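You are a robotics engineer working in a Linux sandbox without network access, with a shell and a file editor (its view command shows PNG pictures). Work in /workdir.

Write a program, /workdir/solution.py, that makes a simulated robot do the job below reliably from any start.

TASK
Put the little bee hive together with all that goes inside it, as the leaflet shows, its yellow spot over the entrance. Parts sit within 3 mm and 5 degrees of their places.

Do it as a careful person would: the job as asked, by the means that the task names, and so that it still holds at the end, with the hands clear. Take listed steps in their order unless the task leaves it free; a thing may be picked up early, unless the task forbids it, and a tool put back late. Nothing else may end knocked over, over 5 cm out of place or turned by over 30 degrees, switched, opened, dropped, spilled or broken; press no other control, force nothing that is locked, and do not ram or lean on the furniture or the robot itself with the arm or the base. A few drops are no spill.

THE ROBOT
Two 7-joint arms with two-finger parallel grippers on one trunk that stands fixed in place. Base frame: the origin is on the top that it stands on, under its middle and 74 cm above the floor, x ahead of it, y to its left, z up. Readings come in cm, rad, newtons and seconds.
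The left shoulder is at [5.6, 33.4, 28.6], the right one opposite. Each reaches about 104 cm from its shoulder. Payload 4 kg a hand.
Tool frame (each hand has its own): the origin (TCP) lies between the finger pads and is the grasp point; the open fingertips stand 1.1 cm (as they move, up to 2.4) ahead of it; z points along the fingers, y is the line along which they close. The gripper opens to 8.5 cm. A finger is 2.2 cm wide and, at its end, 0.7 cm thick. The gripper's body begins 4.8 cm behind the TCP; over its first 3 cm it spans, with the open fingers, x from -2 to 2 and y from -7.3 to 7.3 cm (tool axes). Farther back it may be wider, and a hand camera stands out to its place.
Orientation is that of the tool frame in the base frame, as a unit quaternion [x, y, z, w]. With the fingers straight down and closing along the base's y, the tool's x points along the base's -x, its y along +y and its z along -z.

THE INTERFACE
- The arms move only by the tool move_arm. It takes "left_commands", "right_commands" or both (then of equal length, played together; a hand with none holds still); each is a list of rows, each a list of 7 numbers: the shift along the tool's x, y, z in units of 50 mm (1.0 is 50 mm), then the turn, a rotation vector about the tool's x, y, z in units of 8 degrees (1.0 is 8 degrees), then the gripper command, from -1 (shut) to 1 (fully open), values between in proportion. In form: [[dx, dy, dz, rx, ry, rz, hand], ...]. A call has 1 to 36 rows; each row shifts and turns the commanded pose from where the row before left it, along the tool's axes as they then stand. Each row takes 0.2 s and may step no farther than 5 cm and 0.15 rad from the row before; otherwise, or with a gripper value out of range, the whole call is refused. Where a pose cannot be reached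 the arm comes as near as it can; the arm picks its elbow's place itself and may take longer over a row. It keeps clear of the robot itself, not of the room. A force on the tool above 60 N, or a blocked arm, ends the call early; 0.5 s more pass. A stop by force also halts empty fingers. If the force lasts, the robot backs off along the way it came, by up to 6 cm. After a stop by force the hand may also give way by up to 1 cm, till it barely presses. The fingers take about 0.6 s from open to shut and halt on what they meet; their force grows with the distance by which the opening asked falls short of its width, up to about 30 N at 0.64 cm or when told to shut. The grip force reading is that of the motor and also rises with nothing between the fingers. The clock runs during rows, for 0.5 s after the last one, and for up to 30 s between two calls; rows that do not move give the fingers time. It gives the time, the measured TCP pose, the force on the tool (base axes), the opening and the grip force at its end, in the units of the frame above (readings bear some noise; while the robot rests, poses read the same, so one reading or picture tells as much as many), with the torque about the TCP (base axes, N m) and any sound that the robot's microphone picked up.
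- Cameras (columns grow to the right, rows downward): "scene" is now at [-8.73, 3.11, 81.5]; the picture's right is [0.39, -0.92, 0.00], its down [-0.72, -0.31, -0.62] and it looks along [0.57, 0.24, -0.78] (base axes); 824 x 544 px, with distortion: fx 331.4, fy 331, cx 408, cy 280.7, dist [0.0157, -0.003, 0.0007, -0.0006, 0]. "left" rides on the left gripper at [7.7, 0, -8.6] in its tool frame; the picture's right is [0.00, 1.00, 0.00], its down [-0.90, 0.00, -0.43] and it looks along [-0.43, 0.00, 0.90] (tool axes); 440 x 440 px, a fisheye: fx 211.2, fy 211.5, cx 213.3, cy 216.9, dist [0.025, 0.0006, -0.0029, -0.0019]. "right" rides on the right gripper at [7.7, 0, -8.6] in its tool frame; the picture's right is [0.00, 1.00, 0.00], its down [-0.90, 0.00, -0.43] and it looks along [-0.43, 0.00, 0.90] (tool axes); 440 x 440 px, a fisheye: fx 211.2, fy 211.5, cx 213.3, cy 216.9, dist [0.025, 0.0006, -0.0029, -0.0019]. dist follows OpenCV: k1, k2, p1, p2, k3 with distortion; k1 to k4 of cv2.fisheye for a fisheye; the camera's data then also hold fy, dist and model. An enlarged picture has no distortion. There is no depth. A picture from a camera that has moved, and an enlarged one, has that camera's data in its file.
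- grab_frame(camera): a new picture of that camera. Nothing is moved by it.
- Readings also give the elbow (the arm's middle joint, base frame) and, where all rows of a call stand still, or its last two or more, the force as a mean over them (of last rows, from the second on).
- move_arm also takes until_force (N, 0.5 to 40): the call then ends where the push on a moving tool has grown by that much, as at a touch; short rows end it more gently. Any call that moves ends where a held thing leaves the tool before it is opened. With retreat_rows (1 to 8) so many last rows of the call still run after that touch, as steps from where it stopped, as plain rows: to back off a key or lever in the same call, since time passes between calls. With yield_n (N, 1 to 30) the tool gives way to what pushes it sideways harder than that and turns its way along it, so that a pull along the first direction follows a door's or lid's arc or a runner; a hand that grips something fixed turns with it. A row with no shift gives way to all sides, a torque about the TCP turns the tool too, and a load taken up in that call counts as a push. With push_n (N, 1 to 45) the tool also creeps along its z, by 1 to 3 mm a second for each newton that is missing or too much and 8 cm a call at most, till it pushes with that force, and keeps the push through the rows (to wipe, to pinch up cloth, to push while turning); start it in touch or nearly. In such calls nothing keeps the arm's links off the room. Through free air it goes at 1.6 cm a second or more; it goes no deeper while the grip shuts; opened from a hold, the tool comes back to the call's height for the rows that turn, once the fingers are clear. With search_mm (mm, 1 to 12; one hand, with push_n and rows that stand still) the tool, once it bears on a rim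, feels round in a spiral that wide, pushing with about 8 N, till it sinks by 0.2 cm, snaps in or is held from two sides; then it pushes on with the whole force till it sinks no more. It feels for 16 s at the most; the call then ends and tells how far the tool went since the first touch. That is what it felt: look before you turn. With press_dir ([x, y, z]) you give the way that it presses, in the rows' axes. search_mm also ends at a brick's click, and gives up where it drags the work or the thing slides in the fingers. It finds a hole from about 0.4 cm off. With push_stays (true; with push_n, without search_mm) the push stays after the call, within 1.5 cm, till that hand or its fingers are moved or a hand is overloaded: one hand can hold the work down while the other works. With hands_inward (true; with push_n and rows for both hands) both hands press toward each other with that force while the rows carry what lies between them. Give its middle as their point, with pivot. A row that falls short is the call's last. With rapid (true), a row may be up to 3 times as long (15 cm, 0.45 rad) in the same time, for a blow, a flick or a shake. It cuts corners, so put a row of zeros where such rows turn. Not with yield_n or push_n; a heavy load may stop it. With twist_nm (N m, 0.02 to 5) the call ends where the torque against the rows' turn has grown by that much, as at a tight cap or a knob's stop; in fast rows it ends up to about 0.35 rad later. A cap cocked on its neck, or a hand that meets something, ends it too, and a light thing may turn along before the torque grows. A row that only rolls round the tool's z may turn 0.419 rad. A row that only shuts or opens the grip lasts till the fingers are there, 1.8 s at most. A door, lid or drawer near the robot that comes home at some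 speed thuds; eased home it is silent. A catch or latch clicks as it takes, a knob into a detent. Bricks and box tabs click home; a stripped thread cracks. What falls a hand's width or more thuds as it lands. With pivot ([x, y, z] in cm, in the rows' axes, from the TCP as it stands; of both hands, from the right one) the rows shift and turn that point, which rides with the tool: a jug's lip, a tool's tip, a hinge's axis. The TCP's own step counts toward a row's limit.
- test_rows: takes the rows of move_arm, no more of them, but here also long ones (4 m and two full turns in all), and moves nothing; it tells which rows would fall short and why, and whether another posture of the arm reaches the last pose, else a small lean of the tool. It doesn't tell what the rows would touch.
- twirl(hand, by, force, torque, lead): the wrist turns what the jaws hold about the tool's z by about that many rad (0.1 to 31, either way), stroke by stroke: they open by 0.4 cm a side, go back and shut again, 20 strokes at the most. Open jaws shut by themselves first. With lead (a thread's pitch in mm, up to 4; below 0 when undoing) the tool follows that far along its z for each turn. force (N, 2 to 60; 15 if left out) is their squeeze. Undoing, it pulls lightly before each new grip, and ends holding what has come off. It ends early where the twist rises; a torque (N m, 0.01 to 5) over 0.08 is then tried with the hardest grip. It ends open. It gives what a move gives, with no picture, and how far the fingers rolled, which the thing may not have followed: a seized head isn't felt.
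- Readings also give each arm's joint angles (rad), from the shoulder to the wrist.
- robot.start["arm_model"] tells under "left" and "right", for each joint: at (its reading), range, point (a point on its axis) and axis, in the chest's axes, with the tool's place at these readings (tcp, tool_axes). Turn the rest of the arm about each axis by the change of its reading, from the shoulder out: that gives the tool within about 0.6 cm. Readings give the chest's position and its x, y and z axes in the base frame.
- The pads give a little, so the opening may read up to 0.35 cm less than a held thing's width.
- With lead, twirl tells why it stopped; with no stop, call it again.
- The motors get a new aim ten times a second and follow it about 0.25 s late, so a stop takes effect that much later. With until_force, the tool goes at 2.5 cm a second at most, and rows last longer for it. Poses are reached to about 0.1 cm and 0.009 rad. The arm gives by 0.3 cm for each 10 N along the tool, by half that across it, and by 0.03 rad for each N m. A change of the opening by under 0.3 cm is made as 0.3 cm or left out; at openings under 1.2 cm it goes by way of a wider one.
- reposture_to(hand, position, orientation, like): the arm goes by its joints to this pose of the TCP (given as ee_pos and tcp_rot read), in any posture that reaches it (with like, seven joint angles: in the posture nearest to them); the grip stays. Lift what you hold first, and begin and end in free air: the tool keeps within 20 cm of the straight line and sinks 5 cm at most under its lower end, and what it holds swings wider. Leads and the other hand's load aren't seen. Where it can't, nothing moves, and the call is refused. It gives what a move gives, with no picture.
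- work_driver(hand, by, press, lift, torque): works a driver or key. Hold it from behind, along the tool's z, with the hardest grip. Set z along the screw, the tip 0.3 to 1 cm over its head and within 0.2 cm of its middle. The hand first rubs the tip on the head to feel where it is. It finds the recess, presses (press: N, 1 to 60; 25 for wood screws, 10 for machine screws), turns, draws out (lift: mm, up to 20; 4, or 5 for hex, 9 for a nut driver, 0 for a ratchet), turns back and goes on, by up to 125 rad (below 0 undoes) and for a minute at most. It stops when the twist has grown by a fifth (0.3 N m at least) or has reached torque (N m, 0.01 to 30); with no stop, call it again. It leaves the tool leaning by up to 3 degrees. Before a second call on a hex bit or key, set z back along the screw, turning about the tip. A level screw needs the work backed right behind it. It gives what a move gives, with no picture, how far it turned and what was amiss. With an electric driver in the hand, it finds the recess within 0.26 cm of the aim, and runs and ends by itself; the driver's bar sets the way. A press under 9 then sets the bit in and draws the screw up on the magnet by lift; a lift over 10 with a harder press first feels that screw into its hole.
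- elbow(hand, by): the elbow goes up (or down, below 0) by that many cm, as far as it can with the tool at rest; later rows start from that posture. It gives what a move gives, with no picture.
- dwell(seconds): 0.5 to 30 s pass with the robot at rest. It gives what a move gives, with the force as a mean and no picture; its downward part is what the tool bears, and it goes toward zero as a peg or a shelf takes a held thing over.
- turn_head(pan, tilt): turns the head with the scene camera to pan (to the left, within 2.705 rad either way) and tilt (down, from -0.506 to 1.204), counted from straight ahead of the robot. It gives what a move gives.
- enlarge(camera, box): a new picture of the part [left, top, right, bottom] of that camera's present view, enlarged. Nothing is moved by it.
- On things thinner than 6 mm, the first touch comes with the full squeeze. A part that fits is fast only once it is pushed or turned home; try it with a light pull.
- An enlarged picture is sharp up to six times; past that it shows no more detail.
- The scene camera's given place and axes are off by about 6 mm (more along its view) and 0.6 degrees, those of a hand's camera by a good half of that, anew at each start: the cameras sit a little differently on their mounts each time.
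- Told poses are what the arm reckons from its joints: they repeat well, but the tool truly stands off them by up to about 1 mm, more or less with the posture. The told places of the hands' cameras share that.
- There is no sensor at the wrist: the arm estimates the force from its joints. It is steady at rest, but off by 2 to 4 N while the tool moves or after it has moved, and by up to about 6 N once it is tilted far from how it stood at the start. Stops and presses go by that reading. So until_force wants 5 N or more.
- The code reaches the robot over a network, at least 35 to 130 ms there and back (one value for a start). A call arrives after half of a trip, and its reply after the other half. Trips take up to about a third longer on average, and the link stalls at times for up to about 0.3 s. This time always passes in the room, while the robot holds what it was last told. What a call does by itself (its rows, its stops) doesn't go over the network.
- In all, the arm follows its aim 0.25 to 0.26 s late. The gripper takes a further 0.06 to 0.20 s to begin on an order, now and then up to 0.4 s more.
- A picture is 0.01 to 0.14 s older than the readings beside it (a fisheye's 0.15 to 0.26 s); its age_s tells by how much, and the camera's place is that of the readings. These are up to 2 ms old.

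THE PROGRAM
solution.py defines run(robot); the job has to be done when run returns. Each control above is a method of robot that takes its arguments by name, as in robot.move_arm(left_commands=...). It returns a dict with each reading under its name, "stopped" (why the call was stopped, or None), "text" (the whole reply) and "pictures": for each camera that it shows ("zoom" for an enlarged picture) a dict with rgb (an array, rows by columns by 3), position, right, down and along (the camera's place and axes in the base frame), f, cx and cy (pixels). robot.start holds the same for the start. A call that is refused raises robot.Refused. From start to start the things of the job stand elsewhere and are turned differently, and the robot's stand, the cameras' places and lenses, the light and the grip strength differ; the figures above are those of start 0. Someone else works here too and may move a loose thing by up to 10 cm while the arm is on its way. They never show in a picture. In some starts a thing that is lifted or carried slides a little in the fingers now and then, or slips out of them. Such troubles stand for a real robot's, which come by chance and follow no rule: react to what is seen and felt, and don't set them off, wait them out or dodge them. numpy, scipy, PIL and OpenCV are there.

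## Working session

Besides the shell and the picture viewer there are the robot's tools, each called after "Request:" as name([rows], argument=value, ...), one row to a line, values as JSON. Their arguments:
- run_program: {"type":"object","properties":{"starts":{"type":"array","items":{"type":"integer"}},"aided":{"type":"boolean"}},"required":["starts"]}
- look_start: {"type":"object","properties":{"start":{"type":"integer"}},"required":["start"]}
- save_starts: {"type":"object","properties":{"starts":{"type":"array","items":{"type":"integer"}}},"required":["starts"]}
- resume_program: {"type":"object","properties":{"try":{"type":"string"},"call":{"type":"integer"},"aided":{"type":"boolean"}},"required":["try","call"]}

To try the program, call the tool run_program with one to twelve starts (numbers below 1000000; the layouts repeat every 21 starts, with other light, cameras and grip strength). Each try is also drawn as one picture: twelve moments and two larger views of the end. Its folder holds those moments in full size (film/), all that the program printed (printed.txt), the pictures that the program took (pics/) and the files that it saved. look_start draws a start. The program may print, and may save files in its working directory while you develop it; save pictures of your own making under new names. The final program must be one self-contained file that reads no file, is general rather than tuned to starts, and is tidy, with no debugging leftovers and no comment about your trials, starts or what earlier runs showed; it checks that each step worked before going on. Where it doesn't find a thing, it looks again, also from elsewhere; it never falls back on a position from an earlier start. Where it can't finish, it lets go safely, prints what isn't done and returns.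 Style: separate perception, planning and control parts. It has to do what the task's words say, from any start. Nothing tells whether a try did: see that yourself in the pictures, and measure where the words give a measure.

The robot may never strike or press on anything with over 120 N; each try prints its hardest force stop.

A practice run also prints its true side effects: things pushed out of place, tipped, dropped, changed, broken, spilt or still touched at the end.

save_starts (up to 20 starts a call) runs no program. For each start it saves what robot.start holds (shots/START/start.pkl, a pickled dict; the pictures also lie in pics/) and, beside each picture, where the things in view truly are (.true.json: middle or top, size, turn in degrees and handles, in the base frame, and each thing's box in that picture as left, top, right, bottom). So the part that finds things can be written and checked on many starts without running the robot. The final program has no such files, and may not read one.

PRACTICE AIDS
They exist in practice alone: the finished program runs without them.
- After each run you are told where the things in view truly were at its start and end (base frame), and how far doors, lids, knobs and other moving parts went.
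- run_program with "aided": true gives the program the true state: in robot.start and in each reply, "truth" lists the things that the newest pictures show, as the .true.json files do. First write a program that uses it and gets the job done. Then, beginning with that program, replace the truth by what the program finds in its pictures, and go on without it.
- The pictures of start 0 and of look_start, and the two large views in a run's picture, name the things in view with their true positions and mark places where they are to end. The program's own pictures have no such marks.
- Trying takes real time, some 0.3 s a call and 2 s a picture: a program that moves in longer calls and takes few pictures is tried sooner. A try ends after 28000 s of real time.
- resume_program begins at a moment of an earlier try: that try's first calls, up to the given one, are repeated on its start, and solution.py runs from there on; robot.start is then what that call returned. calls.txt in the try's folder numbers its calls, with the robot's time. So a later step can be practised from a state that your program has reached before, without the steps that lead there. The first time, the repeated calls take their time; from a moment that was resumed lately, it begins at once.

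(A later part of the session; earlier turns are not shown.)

```bash
cd /workdir; cat src/f_planning.py
```

```text
# ======================================================================== planning

class Setback(Exception):
    """Something went wrong that another attempt may mend."""


class Impasse(Exception):
    """The job cannot be taken further."""


@dataclass(frozen=True)
class Step:
    """A part, what bears it, its seat there, how far above the seat the two first meet and the push that it needs."""
    kind: str
    base: str
    seat: tuple
    entry: float
    press: float = 0.0


STEPS = (
    Step("block", "floor", (4.55, ENTRANCE, 1.2), 1.4),
    Step("body", "floor", (-1.25, 0, 2.6), 0.95),
    Step("excluder", "body", (0, GROOVE, -1.4), 11.4),
    *(Step("frame", "body", (0, slot, 0.8), 9.2) for slot in FRAME_SLOTS),
    Step("feeder", "body", (0, FEEDER_SLOT, 3.4), 7.3),
    Step("fondant", "feeder", (0, 0, 0.35), 7.15),
    Step("crown", "body", (0, 0, 10), 0.9),
    Step("cork", "crown", (0, BIG_HOLE, 1.1), 0.7, press=14),
    Step("plug", "crown", (0, SMALL_HOLE, -0.7), 2.5, press=14),
    Step("roof", "crown", (0, 0, -0.8), 4.5),
)

# ------------------------------------------------------------------------ grips

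TILTS = np.radians([0, 8, -8, 15, -15, 23, -23, 32, -32, 45, -45])
FAN = np.radians(np.arange(0, 360, 15))
DIAMETERS = [np.array([-np.sin(angle), np.cos(angle), 0]) for angle in FAN[:12]]


@dataclass(frozen=True, eq=False)
class Grip:
    """In a part's frame: the tool, the way that it comes in, the width between the pads, and how poor a choice it is."""
    tool: np.ndarray
    way: np.ndarray
    width: float
    cost: float


@dataclass(frozen=True)
class Handling:
    grips: list  # with which the part can be put in
    pinches: list  # with which it can be taken up when it has fallen over, to be handed on
    spins: int = 2  # how many ways round it fits
    release: float = 1.2  # how far the fingers open to let go
    soft: bool = False


def pinch(point, axis, angle, beyond, width):
    """The tool closing along an axis and turned about it, with its fingertips so far beyond a point."""
    ahead = X if axis[2] else -Z
    tool = pose(turn=axis * angle) @ pose(turn=np.c_[np.cross(axis, ahead), axis, ahead])
    return shifted(tool, point + tool[:3, 2] * (beyond - fingertip(width)))


def from_above(spots, width, depths, tilts=TILTS, cost=0.0):
    """Grips at points of a part's top, each with its line of closing; the fingers reach down to the depths."""
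    beyond = lambda depth, tilt: (depth / 2 - 1.1 * abs(np.sin(tilt))) / np.cos(tilt)
    return [Grip(pinch(spot - Z * depth / 2, side * axis, tilt, beyond(depth, tilt), width),
                 -Z, width, cost + 4 * abs(tilt) + 1.5 * min(rank, 2) + 3 * shallow)
            for (rank, (spot, axis)), (shallow, depth), tilt, side
            in product(enumerate(spots), enumerate(depths), tilts, SIDES)]


def all_round(spots, width, beyonds, angles=FAN, cost=0.0):
    """Grips at points within a part from all sides of the line of closing; the fingers reach so far beyond them."""
    tools = [(pinch(spot, side * axis, angle, beyond, width), shallow)
             for (spot, axis), (shallow, beyond), angle, side in product(spots, enumerate(beyonds), angles, SIDES)]
    return [Grip(tool, tool[:3, 2], width, cost + 2 * shallow) for tool, shallow in tools]


def walls(x, y, z):
    return ((-x, 0, z), X), ((x, 0, z), X), ((0, -y, z), Y), ((0, y, z), Y)


def over_walls(x, y, z):
    return [(spot, Z) for spot, _ in walls(x, y, z)]


def along_x(xs, z, axis):
    return [((x, 0, z), axis) for x in xs]


def along_y(ys, z, axis):
    return [((0, y, z), axis) for y in ys]


def across(z):
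    return [(z * Z, axis) for axis in DIAMETERS]


FLAT = FAN[[6, 18]]
HANDLING = {
    "block": Handling(
        from_above(along_y((0, -1.5, 1.5), 1.4, X), 1.2, (1.2, 0.9)),
        all_round(along_y((0,), 0.7, Y), 6.0, (0.3, 0)) + all_round(along_y((-2, 2), 0.7, Z), 1.4, (0.3, 0), cost=1)
        + all_round(along_y((-2, 2), 0.7, X), 1.2, (0.3, 0), cost=1), release=0.8),
    "body": Handling(
        from_above(walls(5.8, 8.9, 10), 1.2, (3.2, 2.6)), all_round(walls(5.8, 8.9, 1.5), 1.2, (1.5, 0)), spins=1),
    "excluder": Handling(
        from_above(along_x((0, -2.5, 2.5), 12.1, Y), 0.4, (2.4, 1.4)),
        all_round([spot for z in (1.2, 6, 11) for spot in along_x((-4, 4), z, Y)], 0.4, (1,))),
    "frame": Handling(
        from_above(along_x((0, -2.5, 2.5), 10.1, Y), 1.4, (1.7, 1.1, 0.6)),
        all_round([spot for z in (0.5, 4, 9.2) for spot in along_x((-4.4, 4.4), z, Y)], 1.4, (1,))
        + all_round(along_x((-4.5, 4.5), 4, X), 0.53, (-0.25,), FLAT)
        + all_round(along_x((0, -2.7, 2.7), 0.3, Z), 0.6, (-0.25,), FLAT, cost=1)
        + all_round(along_x((-2.7, 2.7), 9.35, Z), 1.5, (-0.25,), FLAT), release=0.4),
    "feeder": Handling(
        from_above(along_x((0, -2, 2), 7.5, Y), 4.2, (1.6, 0.8))
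        + from_above(along_x((-5.2, 5.2), 7.5, X), 1.0, (1.3, 0.9), cost=6),
        all_round(along_x((-3.5, 3.5), 3, Y), 4.2, (1, 0)) + all_round(along_x((-3.5, 3.5), 3.75, Z), 7.5, (1, 0), cost=1),
        release=0.6),
    "fondant": Handling(
        from_above(along_x((0, -2, 2), 6.8, Y), 3.2, (1.7, 1.0)),
        all_round(along_x((-2.8, 2.8), 2.5, Y), 3.2, (1, 0)) + all_round(along_x((-2.8, 2.8), 3.4, Z), 6.8, (1, 0), cost=1),
        release=0.3, soft=True),
    "crown": Handling(
        from_above(walls(6.1, 9.2, 3.7), 0.6, (1.7, 1.3)),
        all_round(walls(6.1, 9.2, 0), 0.6, (1, 0.4)) + all_round(over_walls(6.1, 9.2, 1.85), 3.7, (1.2,)), spins=1),
    "cork": Handling(
        from_above(across(2.1), 3.2, (1.15, 0.8), TILTS[:7]), all_round(across(1.4), 3.2, (0.5, 0.3)), spins=4, release=0.8),
    "plug": Handling(
        from_above(across(3.8), 2.2, (1.1, 0.8), TILTS[:7]),
        all_round(across(1.2), 1.2, (0.6, 0.1)) + all_round(across(1.0), 1.2, (0.3,), cost=2), spins=4, release=0.8),
    "roof": Handling(
        from_above(along_y((0,), 7.2, X), 1.76, (1.8, 1.3)),
        all_round(walls(6.9, 10, 1.5), 0.6, (1.5, 0)) + all_round(over_walls(6.9, 10, 2.58), 5.17, (1.2,))),
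}

# ------------------------------------------------------------------------ plans

HOVER, STAGE = 2.5, 9.0  # fingertips off a part, and off one that the other hand holds
LIFT, APPROACH = 4.0, 2.5  # a part off its place, and over its entry
EMPTY_ROOM, LOADED_ROOM = 4.0, 2.4  # round a hand on its way
EASY_REACH = 69.0  # ahead of the robot, with the fingers straight down
MEETING_POINTS = list(product((48, 55), (-10, 0, 10), (24, 30, 36)))
MEETING_TURNS = Rotation.random(2000, 0).as_matrix()
SHOVES = [(*shift, 0) for distance in (4, 8, 13) for shift in circle(distance, corners=12)]
SHOVING_TOOLS = [tool_pose((0, 0, 0), np.array([*lean, 0, roll])) for roll in steps(2.4, 0.8)
                 for lean in ((0, 0), *circle(0.3, corners=8), *circle(0.6, corners=8))]


def miss_of(thing, seat):
    """How a part stands off a pose: the shift of its middle, its tilt and its turn."""
    local = inverse(seat) @ thing.pose
    turn = 0.0 if thing.kind in ROUND else np.arctan2(local[1, 0], local[0, 0])
    period = 2 * np.pi / HANDLING[thing.kind].spins
    return (transform(local, thing.shape.middle) - thing.shape.middle, tilt_of(local),
            abs((turn + period / 2) % period - period / 2))


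def seated(thing, seat, slack=1.0):
    shift, tilt, turn = miss_of(thing, seat)
    return max(length(shift[:2]) / 0.26, abs(shift[2]) / 0.2, tilt / 0.065, turn / 0.065) < slack


def strain(hand, tool):
    """How awkward a pose is for the arm."""
    angles = lean_and_roll(tool)
    return max(length(wrist_of(tool) - shoulder(hand)) - 66, 0) / 3 + 0.1 * angles[3] ** 2 + length(angles[:3]) ** 2


def cheapest_first(options):
    return [option for _, option in sorted(options, key=lambda each: each[0])]


def station(point, roll, height):
    """A pose from which a hand's camera looks down on a point."""
    return pose((point[0] - (1 if roll else 5), point[1], height), -0.21 * Y) @ pose(turn=roll * Z) @ FACING


def route(hand, start, end, load, obstacles, room, rise=0.0):
    """Waypoints straight up, across and straight down: the lowest way that leaves room, or None."""
    raised = lambda tool, height: shifted(tool, Z * max(height - tool[2, 3], 0))
    first = start[2, 3] + rise
    for margin, height in product((room, room / 2, room / 5), min(first, end[2, 3]) + np.arange(0, 29, 1.5)):
        up, over = raised(start, max(height, first)), raised(end, height)
        count = 3 + int(length(over[:3, 3] - up[:3, 3]) / 2.5 + 8 * angle_between(up, over))
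        way = [between(up, over, share) for share in np.linspace(0, 1, count)]
        reached = [within_reach(hand, tool) for tool in way]
        if reached[-1 if up[2, 3] == start[2, 3] else 0] and reached == sorted(reached) \
                and all(gap(load(tool), obstacles, margin + 0.1) >= margin for tool in way[1:]):
            return [up, over, end]
    return None


@dataclass(eq=False)
class Plan:
    """How one hand takes a part to a place: to its seat, or to where the other hand takes it over."""
    thing: Thing
    hand: str
    grip: Grip
    base: Thing
    place: np.ndarray = None  # in the base's frame
    entry: float = 0.0
    press: float = 0.0
    opening: float = FULL_OPENING
    taker: "Plan" = None

    @property
    def grasp(self):
        return self.thing.pose @ self.grip.tool

    @property
    def released(self):
        """The opening with which the fingers let go."""
        return np.clip(self.grip.width + HANDLING[self.thing.kind].release, 1.6, FULL_OPENING)

    def drawn_back(self, tool, room=HOVER):
        """The tool, drawn back from where it grips until the fingertips are so far off the part."""
        way, tips = self.grip.way, [(side * 1.1, 0, fingertip(self.grip.width)) for side in SIDES]
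        depth = (transform(self.grip.tool, tips) @ way).max() - (self.thing.shape.corners @ way).min()
        return tool @ pose(-self.grip.tool[:3, :3].T @ way * (depth + room))

    def clear(self, tool, opening, obstacles, margin):
        """Whether the hand has room at a grip and on its way in or out."""
        back = self.drawn_back(tool)
        return all(gap(hand_solids(tool + (back - tool) * share, opening), obstacles, margin + 0.1) > margin
                   for share in (0, 0.3, 0.6, 1))

    def seat(self, height=0.0):
        return shifted(self.base.pose @ self.place, Z * height)

    def tool(self, height=0.0):
        return self.seat(height) @ self.grip.tool

    def load(self, tool):
        return [*hand_solids(tool, self.grip.width), (self.thing.shape, tool @ inverse(self.grip.tool))]


class Planner:
    """Chooses grips, places and where to look from."""

    def __init__(self, scene):
        self.scene = scene
        self.tried = []  # a grip that has been used on the present part is a second choice

    def obstacles(self, *left_out):
        return [*solids_of(without(self.scene.things, *left_out)), (KEEP_OUT, self.scene.one("board").pose)]

    def watcher(self, hand):
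        """The other hand at its post."""
        return hand_solids(self.post(other_hand(hand)), FULL_OPENING)

    def around(self, plan):
        """What the hand and its load have to keep clear of."""
        return self.obstacles(plan.thing) + self.watcher(plan.hand)

    def steps_left(self):
        kinds = [step.kind for step in STEPS]
        built = [thing.kind for thing in self.scene.hive]
        return [step for k, step in enumerate(STEPS) if kinds[:k + 1].count(step.kind) > built.count(step.kind)]

    def next_part(self, step):
        """Of the loose parts for a step, the one nearest to the hive."""
        self.tried = []
        return min((thing for thing in self.scene.loose if thing.kind == step.kind),
                   key=lambda thing: length(thing.middle - self.scene.hive[0].middle))

    def seat(self, step):
        return self.scene.one(step.base).pose @ pose(step.seat)

    def plan(self, step, thing):
        """The best plan for a part as it lies: with one hand if that can be done, else with two, else None."""
        plan = next(chain(self.direct(step, thing), self.relays(step, thing)), None)
        self.tried += [plan.grip] if plan else []
        return plan

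    def grasps(self, thing, grips):
        """The hands and grips with which a part is within reach, each with its cost."""
        aside = thing.middle[1] - self.scene.hive[0].middle[1]
        for (hand, side), grip in product(HANDS.items(), grips):
            tool = thing.pose @ grip.tool
            if tool[2, 2] < -0.2 and within_reach(hand, tool) and within_reach(hand, shifted(tool, Z * (LIFT + 2))):
                yield grip.cost + strain(hand, tool) + max(-aside * side - 8, 0) / 3 + self.tried.count(grip), hand, grip

    def finishes(self, step, thing, hand, grip):
        """The plans in which a hand with this grip reaches the seat, each with its cost."""
        spins = HANDLING[step.kind].spins
        for spin in np.arange(spins) * 2 * np.pi / spins:
            plan = Plan(thing, hand, grip, self.scene.one(step.base), pose(step.seat, Z * spin), step.entry, step.press)
            if within_reach(hand, plan.tool()) and within_reach(hand, plan.tool(step.entry + 2 * APPROACH)):
                yield strain(hand, plan.tool()), plan

    def direct(self, step, thing):
        for plan in cheapest_first((cost + more + 0.5 * angle_between(plan.grasp, plan.tool()), plan)
                                   for cost, hand, grip in self.grasps(thing, HANDLING[step.kind].grips)
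                                   for more, plan in self.finishes(step, thing, hand, grip)):
            if self.drop(plan) is not None and self.can_take(plan) \
                    and self.can_carry(plan, plan.grasp, plan.tool(plan.entry + APPROACH), LIFT):
                yield plan

    def relays(self, step, thing):
        handling = HANDLING[step.kind]
        givers = cheapest_first((cost, Plan(thing, hand, grip, self.scene.one("board")))
                                for cost, hand, grip in self.grasps(thing, handling.pinches + handling.grips))
        for giver in islice(filter(self.can_take, givers), 16):
            for giver.taker in islice(self.takers(step, giver, giver.grasp), 3):
                if self.meet(giver, giver.taker):
                    yield giver

    def takers(self, step, giver, tool):
        """The plans in which the other hand takes a part from one that holds it with its tool at a pose."""
        holding = hand_solids(tool, giver.grip.width)
        for plan in cheapest_first((grip.cost + cost, plan) for grip in HANDLING[step.kind].grips
                                   for cost, plan in self.finishes(step, giver.thing, other_hand(giver.hand), grip)):
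            if giver.clear(tool, giver.released, hand_solids(plan.grasp, plan.grip.width), 0.35) \
                    and self.open_for(plan, holding, 0.35) and self.drop(plan) is not None:
                yield plan

    def meet(self, giver, taker):
        """Gives the giver a place in the air at which both hands have room. False if there is none."""
        options, turns = [], MEETING_TURNS
        for plan in (giver, taker):
            ways = turns @ plan.grip.tool[:3, 2]
            turns = turns[(ways[:, 2] < 0.1) & (ways[:, 1] * HANDS[plan.hand] < -0.3)]
        for turn, point in product(turns, MEETING_POINTS):
            frame = pose(point - turn @ giver.thing.shape.middle, turn)
            tools = [(plan, frame @ plan.grip.tool) for plan in (giver, taker)]
            if all(within_reach(plan.hand, tool) and within_reach(plan.hand, plan.drawn_back(tool, STAGE))
                   for plan, tool in tools):
                options.append((sum(strain(plan.hand, tool) for plan, tool in tools) + point[2] / 20, frame))
        obstacles = {giver: self.around(giver), taker: self.obstacles(taker.thing)}
        roomy = (frame for frame in cheapest_first(options)
                 if all(gap(plan.load(frame @ plan.grip.tool), obstacles[plan], 4) == 4 for plan in obstacles))
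        for frame in islice(roomy, 4):
            giver.place, took = inverse(giver.base.pose) @ frame, frame @ taker.grip.tool
            if self.can_carry(giver, giver.grasp, giver.tool(), LIFT) \
                    and self.can_carry(taker, took, taker.tool(taker.entry + APPROACH), 0) \
                    and self.can_travel(taker, taker.drawn_back(took, STAGE), giver.load(giver.tool())):
                return True
        return False

    def can_take(self, plan):
        return self.open_for(plan, self.around(plan), 0.04) \
            and self.can_travel(plan, plan.drawn_back(plan.grasp), self.watcher(plan.hand) + solids_of([plan.thing]))

    def can_travel(self, plan, end, others):
        return route(plan.hand, self.post(plan.hand), end, lambda tool: hand_solids(tool, plan.opening),
                     self.obstacles(plan.thing) + others, EMPTY_ROOM) is not None

    def can_carry(self, plan, start, end, rise):
        return route(plan.hand, start, end, plan.load, self.around(plan), LOADED_ROOM, rise) is not None

    @staticmethod
    def open_for(plan, obstacles, margin):
        """Gives a plan the widest opening that has room on the way in. False if there is none."""
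        fits = lambda room: plan.clear(plan.grasp, plan.grip.width + room, obstacles, margin)
        if not (fits(0.35) and plan.clear(plan.grasp, plan.grip.width + 0.35, solids_of([plan.thing]), 0.04)):
            return False
        plan.opening = plan.grip.width + next((room for room in (2.0, 1.4, 0.9, 0.6) if fits(room) and fits(1.3 * room)
                                               and plan.grip.width + room <= FULL_OPENING), 0.35)
        return True

    def drop(self, plan):
        """How far above its seat a part has to be let go for the fingers to stay clear; None if too far."""
        obstacles, most = self.obstacles(plan.thing), 0.2 if plan.press else 0.4 * plan.entry
        clear = lambda height: all(gap(hand_solids(plan.tool(height), opening), obstacles, 0.2) > 0.06
                                   for opening in (plan.released, plan.grip.width))
        return next(height for height in (*np.arange(0, most, 0.1), most) if clear(height)) if clear(most) else None

    def rooms(self, thing, spots):
        """How far each spot is from the other things that rise above it; tall ones count as nearer."""
        taken = np.concatenate([transform(other.pose, other.shape.skin[::2]) for other in without(self.scene.things, thing)])
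        lines = taken - spots[:, None]
        return np.where(lines[..., 2] > 0.3, length(lines[..., :2]) - 0.3 * lines[..., 2], np.inf).min(1)

    def resting_place(self, plan):
        """The tool's pose with which a held part stands on the roomiest spot of the board that the hand reaches."""
        board = self.scene.one("board")
        spots = grid(bounds(board.shape.corners[:, :2], -4 - plan.thing.shape.radius / 2), 2.0).reshape(-1, 2)
        spots = transform(board.pose, np.c_[spots, np.full(len(spots), BOARD_HEIGHT)])
        spots = spots[np.argsort(-self.rooms(plan.thing, spots))]
        tools = (pose(spot, plan.seat()[:3, :3]) @ plan.grip.tool for spot in spots)
        return next(tool for tool in tools if within_reach(plan.hand, shifted(tool, Z * 12)))

    def shove(self, thing):
        """A hand and the waypoints along which its shut fingers push a hemmed-in part to more room, or None."""
        foot = np.append(thing.middle[:2], thing.corners[:, 2].min())
        low, high = bounds(self.scene.hive[0].corners if foot[2] > 8 else self.scene.one("board").corners, -3)
        shifts = np.array([shift for shift in SHOVES if ((low < foot + shift) & (foot + shift < high))[:2].all()] or [0 * Z])
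        ends, obstacles = foot + shifts, self.obstacles(thing)
        costs = 0.2 * length(shifts) + np.maximum(ends[:, 0] - EASY_REACH, 0) - np.minimum(self.rooms(thing, ends), 7)
        room = lambda shift: gap([(thing.shape, shifted(thing.pose, shift + 0.2 * Z))], obstacles, 0)
        least = room(0 * Z) - 0.1
        free = [shift for shift in shifts[np.argsort(costs)] if min(map(room, np.linspace(0 * Z, shift, 12))) > least]
        return next((push for height in np.arange(0, np.ptp(thing.corners[:, 2]) / 2, 2) for shift in free
                     for push in self.pushes(thing, foot + Z * height, shift)), None)

    def pushes(self, thing, foot, shift):
        """The hands and waypoints with which shut fingers come down behind a part, push it and go up again."""
        way = unit(shift)
        behind = foot + way * (((thing.corners - foot) @ way).min() - 1.5)
        reach = pose(-Z * (np.ptp(thing.corners[:, 2]) + HOVER))
        options = []
        for hand, tool in product(HANDS, SHOVING_TOOLS):
            start = shifted(tool, behind - tool[:3, 2] * fingertip(0) + Z * (0.2 + np.abs(tool[2, :2]) @ (1.1, 0.7)))
            end = shifted(start, shift + 0.6 * way)
            path = [start @ reach, start, end, shifted(end, -way) @ reach]
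            if all(within_reach(hand, tool) for tool in path):
                options.append((strain(hand, start), (hand, path)))
        for hand, path in cheapest_first(options):
            around = self.obstacles(thing) + self.watcher(hand)
            legs = zip(path, path[1:], (around + solids_of([thing]), around, around))
            if all(gap(hand_solids(tool, 0), obstacles, 0.2) > 0.1
                   for one, other, obstacles in legs for tool in np.linspace(other, one, 6)):
                yield hand, path

    def post(self, hand):
        """Where an idle hand watches the hive from."""
        side, middle = HANDS[hand], self.scene.hive[0].middle
        return pose((middle[0] - 6, middle[1] + 28.5 * side, 34), -0.26 * Y) @ pose(turn=-0.96 * side * X) @ FACING

    def lookout(self, hand, point, roll):
        """The pose nearest over a point from which a hand can look down on it."""
        height = self.scene.corners[:, 2].max() + 10
        poses = (station(point + (shoulder(hand) - point) * share, roll, height) for share in np.arange(0, 0.6, 0.04))
        return next((tool for tool in poses if within_reach(hand, tool)), self.post(hand))
```

```bash
cd /workdir; cat src/g_control.py src/h_job.py
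```

```text
# ======================================================================== control

FAST, CARRYING, GENTLE, CREEPING = 4.8, 3.0, 1.0, 0.25  # cm a row


class Rig:
    """Moves the arms and the fingers and takes the pictures."""

    def __init__(self, robot):
        self.robot, self.reading = robot, robot.start
        self.opening = dict.fromkeys(HANDS, FULL_OPENING)
        self.aim = {hand: self.tool(hand) for hand in HANDS}  # the orientation last commanded
        pictures = robot.start["pictures"]
        self.lenses = {camera: Lens(pictures[camera]) for camera in (*HANDS, "scene")}
        self.mounts = {hand: inverse(self.tool(hand)) @ camera_pose(pictures[hand]) for hand in HANDS}
        self.head = camera_pose(pictures["scene"])

    def tool(self, hand):
        return pose(self.reading[f"{hand}_ee_pos"], Rotation.from_quat(self.reading[f"{hand}_tcp_rot"]).as_matrix())

    def width(self, hand):
        return self.reading[f"{hand}_grip_width"]

    def force(self, hand):
        return np.array(self.reading[f"{hand}_ft_force"])

    def still_row(self, hand):
        return [0.0] * 6 + [2 * self.opening[hand] / FULL_OPENING - 1]

    def rows(self, hand, waypoints, speed):
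        """Eased rows from the present pose through the waypoints, and the orientation that each commands."""
        here, aim = self.tool(hand), self.aim[hand]
        lag = pose(turn=here[:3, :3].T @ aim[:3, :3])
        rows, last = [], here
        for goal in waypoints:
            sweep = length(lean_and_roll(goal) - lean_and_roll(here))
            effort = max(length(goal[:3, 3] - here[:3, 3]) / speed, sweep / min(0.115, speed / 25))
            count = int(np.ceil(1.5 * effort)) if effort > 1 else 1
            for share in np.arange(1, count + 1) / count:
                point = between(here, goal, share * share * (3 - 2 * share))
                shift = aim[:3, :3].T @ (point[:3, 3] - last[:3, 3])
                turn = turn_of(inverse(aim) @ point @ lag)
                last, aim = point, point @ lag
                rows.append(([*map(float, shift / 5), *map(float, np.degrees(turn) / 8), self.still_row(hand)[6]], aim))
            here = goal
        return rows

    def move(self, paths, speed=FAST, guard=None, rest=0):
        """Takes hands through their waypoints. Returns why the move was stopped, or None."""
        plans = {hand: self.rows(hand, waypoints, speed) for hand, waypoints in paths.items()}
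        count = max(map(len, plans.values())) + rest
        for hand, plan in plans.items():
            plan += [(self.still_row(hand), plan[-1][1])] * (count - len(plan))
        for first in range(0, count, 36):
            batch = {hand: plan[first:first + 36] for hand, plan in plans.items()}
            self.reading = self.robot.move_arm(
                **{f"{hand}_commands": [row for row, _ in plan] for hand, plan in batch.items()},
                **({"until_force": guard} if guard else {}))
            stopped = self.reading["stopped"]
            for hand, plan in batch.items():
                followed = not stopped and angle_between(plan[-1][1], self.tool(hand)) < 0.03
                self.aim[hand] = plan[-1][1] if followed else self.tool(hand)
            if stopped:
                return stopped
        return None

    def offset(self, hand, goal):
        """How far the tool is from a pose; a turn counts as the way of a point 10 cm out."""
        here = self.tool(hand)
        return length(goal[:3, 3] - here[:3, 3]) + 10 * angle_between(here, goal)

    def settle(self, hand, goal, point):
        """Works off the arm's friction until a point that rides with the tool is over where the goal puts it."""
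        local = transform(inverse(goal), point)
        for _ in range(3):
            here = self.tool(hand)
            miss = point - transform(here, local)
            level = angle_between(here, goal) < 0.01
            if level and length(miss[:2]) < 0.05:
                break
            stopped = self.move({hand: [shifted(here, miss) if level else goal]}, GENTLE, rest=1)
            if stopped:
                return stopped
        return None

    def jaws(self, hand, opening):
        self.opening[hand] = float(np.clip(opening, 0, FULL_OPENING))
        self.reading = self.robot.move_arm(**{f"{hand}_commands": [self.still_row(hand)]})

    def wound_up(self, hand):
        """Whether the shoulder has turned so far that the arm may no longer follow."""
        turn, lean = self.reading[f"{hand}_joint angles"][:2]
        return abs(turn) > 1.8 or lean < 0

    def park(self, hand):
        """Parks a hand in the posture with the elbow up and the wrist unwound."""
        goal = parked(hand)
        line = goal[:3, 3] - shoulder(hand)
        self.reading = self.robot.reposture_to(
            hand=hand, position=goal[:3, 3].tolist(),
            orientation=Rotation.from_matrix(goal[:3, :3]).as_quat().tolist(),
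            like=[float(-HANDS[hand] * np.arctan2(line[1], line[0])), 0.2, 0.0, 1.55, 0.0, 1.1, 0.0])
        self.aim[hand] = self.tool(hand) if self.offset(hand, goal) > 0.6 else goal

    def face(self, point):
        """Turns the head to a point."""
        line = point - self.head[:3, 3]
        self.reading = self.robot.turn_head(pan=float(np.arctan2(point[1], point[0])),
                                            tilt=float(np.arctan2(-line[2], length(line[:2]))))
        self.head = camera_pose(self.picture("scene"))

    def picture(self, camera, points=None):
        """A picture, enlarged to the points if any are given."""
        place = self.head if camera == "scene" else self.tool(camera) @ self.mounts[camera]
        window = None if points is None else self.lenses[camera].window(transform(inverse(place), points))
        if window is None:
            return self.robot.grab_frame(camera=camera)["pictures"][camera]
        return self.robot.enlarge(camera=camera, box=window)["pictures"]["zoom"]


# ======================================================================== the job

WORK_AREA = np.array([(39, -40, 0), (83, 64, 8)], float)  # the part of the table that both arms serve
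ATTEMPTS, SPARE_ROUNDS = 14, 6
GUARD = 8.0  # N
GATE = 0.8  # a part over its entry, for the last look before it goes in
NUDGES = 0.08 * np.array([0 * X, -X, X, 0 * X, -Y, Y])  # off the seat, for one try after another
SWINGS = (0, 0.014, -0.014, 0.026, -0.026)  # of a part whose foot has caught in its guides


class Job:
    def __init__(self, robot):
        self.rig, self.scene = Rig(robot), Scene()
        self.planner = Planner(self.scene)
        self.hand = "left"  # the one at work
        self.held = None  # the plan of the part that is in a hand
        self.home = None  # the tool's pose where it took that part up
        self.least_width = 0.0  # of the fingers while the part is between them
        self.rolls = cycle((0, 1.3, -1.3, 0.6, 1.9, -0.6))  # of the hand for one look after another
        self.doubts = []

    # -------------------------------------------------------------------- looking

    def look(self, camera, points=None):
        rig = self.rig
        solids = [solid for hand in HANDS for solid in hand_solids(rig.tool(hand), rig.width(hand), hand != camera)]
        limbs = np.concatenate([np.linspace(rig.reading[f"{hand}_elbow"], joint, 10) for hand in HANDS
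                                for joint in (shoulder(hand), wrist_of(rig.tool(hand)))])
        return View(rig.picture(camera, points), self.scene.mounts[camera], solids, limbs)

    def look_at_seat(self, plan):
        """Views of a part and its seat from the hand at work, the idle hand and the head."""
        near = np.concatenate([plan.thing.corners, transform(plan.seat(plan.entry), plan.thing.shape.corners)])
        return [self.look(self.hand, box_round(near, 2)),
                self.look(other_hand(self.hand), box_round(np.concatenate([near, plan.base.corners]), 0.5)),
                self.look("scene", box_round(np.concatenate([near, self.scene.hive[0].corners]), 0.5))]

    def clear_view(self):
        """Brings both arms up and aside, elbows high, and turns the head to the table."""
        rig = self.rig
        rig.move({hand: [shifted(rig.tool(hand), Z * (36 - rig.tool(hand)[2, 3])),
                         pose((48, 36 * side, 36), rig.tool(hand)[:3, :3])] for hand, side in HANDS.items()})
        for hand in HANDS:
            rig.park(hand)
        rig.face(WORK_AREA.mean(0))

    def survey(self):
        """Finds the whole kit: the large parts with the head, then all of it from above."""
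        rig, scene = self.rig, self.scene
        area, views = WORK_AREA[:, :2], []
        for aside, height in ((21, 22), (13, 27), (29, 25)):
            head = self.look("scene", box_round(WORK_AREA))
            scene.discover([head], LANDMARKS, area)
            middle = np.mean(bounds(scene.corners) if len(scene.things) > 2 else WORK_AREA, 0)
            hands = []
            for roll in (0, 1.4, -1.4) if aside > 20 else (0, 1.4):
                rig.move({hand: [station(middle + Y * aside * side, roll * side, height)]
                          for hand, side in HANDS.items()}, rest=3)
                hands += [self.look(hand) for hand in HANDS]
            scene.discover(hands, LANDMARKS, area)
            scene.calibrate(head, hands)
            views = [*views[:7], head, *hands]
            scene.discover(views, KIT, area)
            if not scene.missing(KIT):
                scene.refine(views)
                scene.hive = [scene.one("floor")]
                return
        raise Impasse("not found: " + ", ".join(scene.missing(KIT)))

    def search(self, thing, seat):
        """Finds a part that is not where it should be: round its last place first, then all over the board."""
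        scene, last = self.scene, thing.middle
        thing.settled = False
        patches = transform(scene.one("board").pose, np.outer((-33, -11, 11, 33), Y))
        views = []
        for point, reach in ((last, 13), (last, 17), *((patch, 21) for patch in patches[length(patches - last).argsort()])):
            aside = point[1] - scene.hive[0].middle[1]
            self.take_turn(self.hand if aside * HANDS[self.hand] > -12 else other_hand(self.hand))
            area = scene.area(point, reach)
            region = box_round(np.c_[area, (0, 12)])
            views = views[:2] if point is last else []
            for _ in range(2):
                self.travel(self.hand, self.planner.lookout(self.hand, point, next(self.rolls)), FULL_OPENING)
                views.append(self.look(self.hand, region))
            views += [self.look(other_hand(self.hand), region), self.look("scene", region)]
            if scene.hive_evidence(views) < SURE:
                scene.trace_hive(views)
            if scene.recover(views, thing, area, [thing.pose, seat()]):
                return
        raise Impasse(f"the {thing.kind} is nowhere to be seen")

    # -------------------------------------------------------------------- moving

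    def check(self, stopped):
        """Notes where the held part has got to, and whether it is still held."""
        plan = self.held
        if plan and plan.hand == self.hand:
            plan.thing.pose = self.rig.tool(plan.hand) @ inverse(plan.grip.tool)
        if plan and (self.rig.width(plan.hand) < self.least_width or "left the tool" in (stopped or "")):
            self.held, plan.thing.gripped = None, False
            self.scene.let_fall(plan.thing)
            raise Setback("the part slipped out")

    def go(self, waypoints, speed, hand=None, rest=2):
        stopped = self.rig.move({hand or self.hand: waypoints}, speed, rest=rest)
        self.check(stopped)
        if stopped:
            raise Setback(stopped)

    def feel_towards(self, goal, speed, guard=GUARD):
        """Moves until the hand or its load meets something. True if it got to the goal."""
        rig = self.rig
        before, last_stop = rig.force(self.hand), None
        for _ in range(3):
            stopped = rig.move({self.hand: [goal]}, speed, guard)
            self.check(stopped)
            if not stopped or length(rig.force(self.hand) - before) > 0.7 * guard \
                    or last_stop is not None and rig.offset(self.hand, last_stop) < 0.4:
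                break
            last_stop = rig.tool(self.hand)
        return not stopped

    def rise(self, height, speed=GENTLE):
        self.go([shifted(self.rig.tool(self.hand), Z * height)], speed, rest=0)

    def way_to(self, hand, goal, load, room, rise=0.0):
        rig, other = self.rig, other_hand(hand)
        carried = self.held.thing if self.held and self.held.hand == hand else None
        way = route(hand, rig.tool(hand), goal, load,
                    self.planner.obstacles(carried) + hand_solids(rig.tool(other), rig.width(other)), room, rise)
        if way is None:
            raise Setback("there is no way for the hand")
        return way

    def travel(self, hand, goal, opening):
        """Takes an empty hand to a pose, over everything in between."""
        rig, load = self.rig, lambda tool: hand_solids(tool, opening)
        if rig.wound_up(hand):
            self.go(self.way_to(hand, parked(hand), load, EMPTY_ROOM), CARRYING, hand)
            rig.park(hand)
        if rig.offset(hand, goal) > 1 or abs(rig.opening[hand] - opening) > 0.3:
            way = self.way_to(hand, goal, load, EMPTY_ROOM)
            rig.opening[hand] = opening
            self.go(way, FAST, hand, rest=3)

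    def take_turn(self, hand):
        """Gives the work to one hand; the other goes to watch."""
        self.hand = hand
        self.travel(other_hand(hand), self.planner.post(other_hand(hand)), FULL_OPENING)

    def carry(self, goal):
        """Lifts the held part free, all the way with care where it is in the hive, and takes it to a pose."""
        part, hive = self.held.thing.corners, np.concatenate([thing.corners for thing in self.scene.hive])
        low, high = bounds(hive)
        inside = ((part.mean(0) > low) & (part.mean(0) < high))[:2].all()
        height = max(2.0, (high[2] + 0.5 - part[:, 2].min()) * inside)
        if not self.feel_towards(shifted(self.rig.tool(self.hand), Z * height), GENTLE, 2 * GUARD):
            raise Setback("the part is stuck")
        rise = max(LIFT - height, 0) if self.home is not None else 0
        self.go(self.way_to(self.hand, goal, self.held.load, LOADED_ROOM, rise), CARRYING)
        if self.rig.offset(self.hand, goal) > 2:
            raise Setback("the arm falls short")

    # -------------------------------------------------------------------- taking

    def pick(self, plan):
        """Takes a part up. False if it turned out to lie elsewhere and needs a new plan."""
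        scene, thing, planned = self.scene, plan.thing, plan.grasp
        self.take_turn(plan.hand)
        self.travel(self.hand, plan.drawn_back(planned), plan.opening)
        views = [self.look(self.hand, box_round(thing.corners, 3)), self.look("scene", box_round(scene.corners))]
        if not thing.settled or tilt_of(thing.pose) > 0.1:
            views += [self.look(camera, box_round(thing.corners, 5)) for camera in (other_hand(self.hand), "scene")]
        scene.refresh(views)
        if not scene.confirm(views, thing):
            raise Setback("the part is not where it was")
        if length(plan.grasp[:3, 3] - planned[:3, 3]) > 1 or angle_between(plan.grasp, planned) > 0.15:
            return False
        self.grasp(plan)
        self.home = self.rig.tool(self.hand)
        return True

    def grasp(self, plan):
        """Brings the fingers round a part from just off it, sees that it is between them, and shuts them."""
        rig, thing = self.rig, plan.thing
        self.go([plan.drawn_back(plan.grasp)], 1.5 * GENTLE, rest=0)
        if rig.offset(self.hand, plan.drawn_back(plan.grasp)) > 1:
            raise Setback("the arm falls short")
        self.feel_towards(plan.grasp, GENTLE / 2)
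        views = [self.look(self.hand, box_round(thing.corners, 2)), self.look("scene", box_round(thing.corners, 4))]
        if not self.scene.confirm(views, thing) or rig.offset(self.hand, plan.grasp) > 0.9:
            raise Setback("the part is not between the fingers")
        self.squeeze(plan.grip.width, HANDLING[thing.kind].soft)
        self.held, thing.settled, thing.gripped = plan, False, True

    def squeeze(self, width, soft):
        """Shuts the fingers on a part; on a soft one by small steps, and only until it is held."""
        rig = self.rig
        for opening in np.arange(width + 0.31, width - 0.7, -0.31) if soft else (0,):
            rig.jaws(self.hand, opening)
            if rig.width(self.hand) < width and rig.reading[f"{self.hand}_grasp_force"] > 3.5:
                break
        if not max(width - 0.38, 0.12) < rig.width(self.hand) < width + 0.3:
            raise Setback("the fingers did not close on the part")
        self.least_width = 0.7 * opening + 0.3 * rig.width(self.hand)

    def hand_over(self, step, giver):
        """Holds a part out and takes it with the other hand. Returns that hand's plan."""
        rig, thing, planned = self.rig, giver.thing, giver.taker
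        self.carry(giver.tool())
        self.hand, tool = planned.hand, rig.tool(giver.hand)
        try:
            self.travel(self.hand, planned.drawn_back(planned.grasp, STAGE), planned.opening)
            self.measure(giver, [self.look(camera, box_round(thing.corners, 3)) for camera in (*HANDS, "scene")])
            taker = next((plan for plan in self.planner.takers(step, giver, tool) if within_reach(plan.hand, plan.grasp)
                          and angle_between(plan.grasp, rig.tool(self.hand)) < 0.45), None)
            if taker is None:
                raise Setback("the part cannot be taken over as it is held")
            rig.opening[self.hand] = taker.opening
            self.grasp(taker)
        except Setback:
            self.back_off(STAGE)
            self.take_turn(giver.hand)
            raise
        self.home = None
        self.let_go(giver, STAGE)
        self.take_turn(taker.hand)
        return taker

    def let_go(self, plan, room=HOVER):
        if self.held is plan:
            self.held, plan.thing.gripped = None, False
        self.rig.jaws(plan.hand, plan.released)
        self.go([plan.drawn_back(self.rig.tool(plan.hand), room)], 1.5 * GENTLE, plan.hand)

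    def back_off(self, distance):
        """Opens the empty hand and draws it back along its fingers."""
        rig = self.rig
        rig.jaws(self.hand, max(rig.opening[self.hand], rig.width(self.hand) + 0.6, 1.6))
        rig.move({self.hand: [rig.tool(self.hand) @ pose(-distance * Z)]}, 1.5 * GENTLE)

    def put_down(self):
        """Sets the held part down where it was taken up, or else at a free spot."""
        goal = self.planner.resting_place(self.held) if self.home is None else self.home
        if self.rig.offset(self.hand, goal) > 2.5:
            self.carry(shifted(goal, Z * LIFT))
        self.feel_towards(shifted(goal, -0.1 * Z), GENTLE / 2)
        self.let_go(self.held)

    def shove(self, thing):
        """Pushes a part that no grip can get at to where there is more room, if that can be done."""
        if found := self.planner.shove(thing):
            hand, (above, start, end, away) = found
            self.take_turn(hand)
            self.travel(hand, above, 0)
            if self.feel_towards(start, GENTLE / 2):
                self.feel_towards(end, GENTLE / 2)
            self.go([shifted(self.rig.tool(hand), (away - end)[:3, 3])], GENTLE)

    # -------------------------------------------------------------------- fitting

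    def measure(self, plan, views=None):
        """Sees how the part sits in the fingers and where the hive stands."""
        tool, before = self.rig.tool(plan.hand), plan.thing.pose
        if not self.scene.measure(views or self.look_at_seat(plan), plan.thing, tool):
            plan.thing.pose = before
            raise Setback("the held part or the hive cannot be made out")
        plan.grip = replace(plan.grip, tool=inverse(plan.thing.pose) @ tool)

    def settle(self, goal, point):
        stopped = self.rig.settle(self.hand, goal, point)
        self.check(stopped)
        return not stopped

    def align(self, plan):
        """Brings the part upright to the gate, right over its entry. False if it can't."""
        gate = plan.entry + GATE
        for _ in range(4):
            if not self.feel_towards(plan.tool(gate), GENTLE / 2):
                return False
            self.measure(plan)
            miss = plan.thing.corners - transform(plan.seat(gate), plan.thing.shape.corners)
            if length(miss * (1, 1, 0.5)).max() < 0.3:
                return self.settle(plan.tool(gate), plan.seat(gate)[:3, 3])
        return False

    def sink(self, goal, speed):
        """Lowers the part to a pose. False if it catches on the way."""
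        return self.feel_towards(goal, speed) and self.rig.tool(self.hand)[2, 3] < goal[2, 3] + 0.3

    def slide(self, plan, height):
        """Lets the part down in its guides; where its foot catches, swings that a little to either side."""
        goal = plan.tool(height)
        if self.sink(goal, GENTLE / 2):
            return True
        for swing in np.diff(SWINGS):
            self.rise(1.0)
            tool = self.rig.tool(self.hand)
            self.go([turned(tool, swing * plan.seat()[:3, 1], tool[:3, 3])], GENTLE)
            tool = self.rig.tool(self.hand)
            if self.sink(shifted(tool, Z * (goal - tool)[2, 3]), CREEPING):
                return True
        return False

    def centre(self, plan, height):
        """Lowers the part in its guides and brings its top right over the seat. False if it doesn't hang there."""
        tool, top = plan.tool(height), Z * plan.thing.shape.high[2]
        if not self.feel_towards(tool, GENTLE / 2):
            return False
        self.measure(plan)
        point = transform(tool @ inverse(plan.grip.tool), top)
        miss = (transform(plan.seat(), top) - point) * (1, 1, 0)
        return seated(plan.thing, plan.seat(height), slack=2.5) and self.settle(shifted(tool, miss), point + miss)

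    def touch_down(self, goal, press=0.0):
        """Sets the part down on its place, pushes it home if it needs that, and eases off."""
        before = self.rig.force(self.hand)
        self.feel_towards(shifted(goal, -Z * (0.1 + 0.04 * press)), CREEPING, max(press, GUARD))
        push = (self.rig.force(self.hand) - before)[2]
        if push > 5:
            self.rise(0.03 * (push - 2), CREEPING)

    def lower(self, plan):
        """Lets the part down from the gate. True if it may be let go where it then is."""
        drop = self.planner.drop(plan)
        if drop is None:
            raise Setback("the part sits badly in the fingers")
        if plan.entry < drop + 3 or self.sink(plan.tool(plan.entry - 0.5), CREEPING) and self.slide(plan, drop + 0.8):
            if drop == 0 or plan.press:
                self.touch_down(plan.tool(), plan.press)
            elif self.centre(plan, drop):
                return True
        self.measure(plan)
        return seated(plan.thing, plan.seat())

    def insert(self, plan):
        """Takes the held part to the hive, lets it into its seat and sees how it sits there."""
        self.carry(plan.tool(plan.entry + APPROACH))
        self.measure(plan)
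        place = plan.place
        for nudge in NUDGES:
            plan.place = shifted(place, nudge)
            if self.align(plan) and self.lower(plan):
                break
            self.rise(max(plan.seat(plan.entry + GATE + 0.5)[2, 3] - plan.thing.pose[2, 3], 0.5))
        else:
            raise Setback("the part does not go in")
        self.let_go(plan)
        plan.thing.pose = plan.seat()
        if not self.scene.measure(self.look_at_seat(plan), plan.thing):
            raise Setback("the part is not at its seat")

    def build_in(self, step):
        """Brings the next part to its seat, whatever happens on the way. Gives way if an earlier one comes out."""
        thing, seat = self.planner.next_part(step), lambda: self.planner.seat(step)
        lost = seated(thing, seat())  # it was in, and has not been seen since it came out
        for _ in range(ATTEMPTS):
            try:
                if lost:
                    self.put_down() if self.held else self.back_off(3)
                    self.search(thing, seat)
                elif plan := self.planner.plan(step, thing):
                    if self.pick(plan):
                        self.insert(self.hand_over(step, plan) if plan.taker else plan)
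                elif seated(thing, seat(), slack=2):
                    break
                else:
                    self.shove(thing)
                    self.search(thing, seat)
                lost = False
            except Setback:
                lost = True
            if not lost and seated(thing, seat()):
                break
            if self.planner.steps_left()[0] is not step:
                return
        if self.held or not seated(thing, seat(), slack=2):
            raise Impasse(f"the {step.kind} could not be brought to its seat")
        if not seated(thing, seat(), slack=1.15):
            self.doubts.append(step.kind)
        self.scene.take_in(thing, seat())

    def stand_back(self):
        """Leaves both hands empty and clear of the hive."""
        if self.held:
            with suppress(Setback):
                self.put_down()
        if self.held:
            self.feel_towards(shifted(self.rig.tool(self.hand), -Z * self.held.thing.corners[:, 2].min()), GENTLE)
            self.let_go(self.held)
        for hand in HANDS if self.scene.hive else ():
            self.travel(hand, self.planner.post(hand), FULL_OPENING)


def run(robot):
    job = Job(robot)
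    try:
        job.clear_view()
        job.survey()
        for _ in range(len(STEPS) + SPARE_ROUNDS):
            if left := job.planner.steps_left():
                job.build_in(left[0])
    except (Impasse, Setback, robot.Refused) as reason:
        print(f"Stopped: {reason}.")
    try:
        job.stand_back()
    except (Setback, robot.Refused) as reason:
        print(f"The hands could not go back to their posts: {reason}.")
    undone = job.doubts + [step.kind for step in job.planner.steps_left()]
    print(f"Not in place: {', '.join(undone)}." if undone else "The hive is together.")
```

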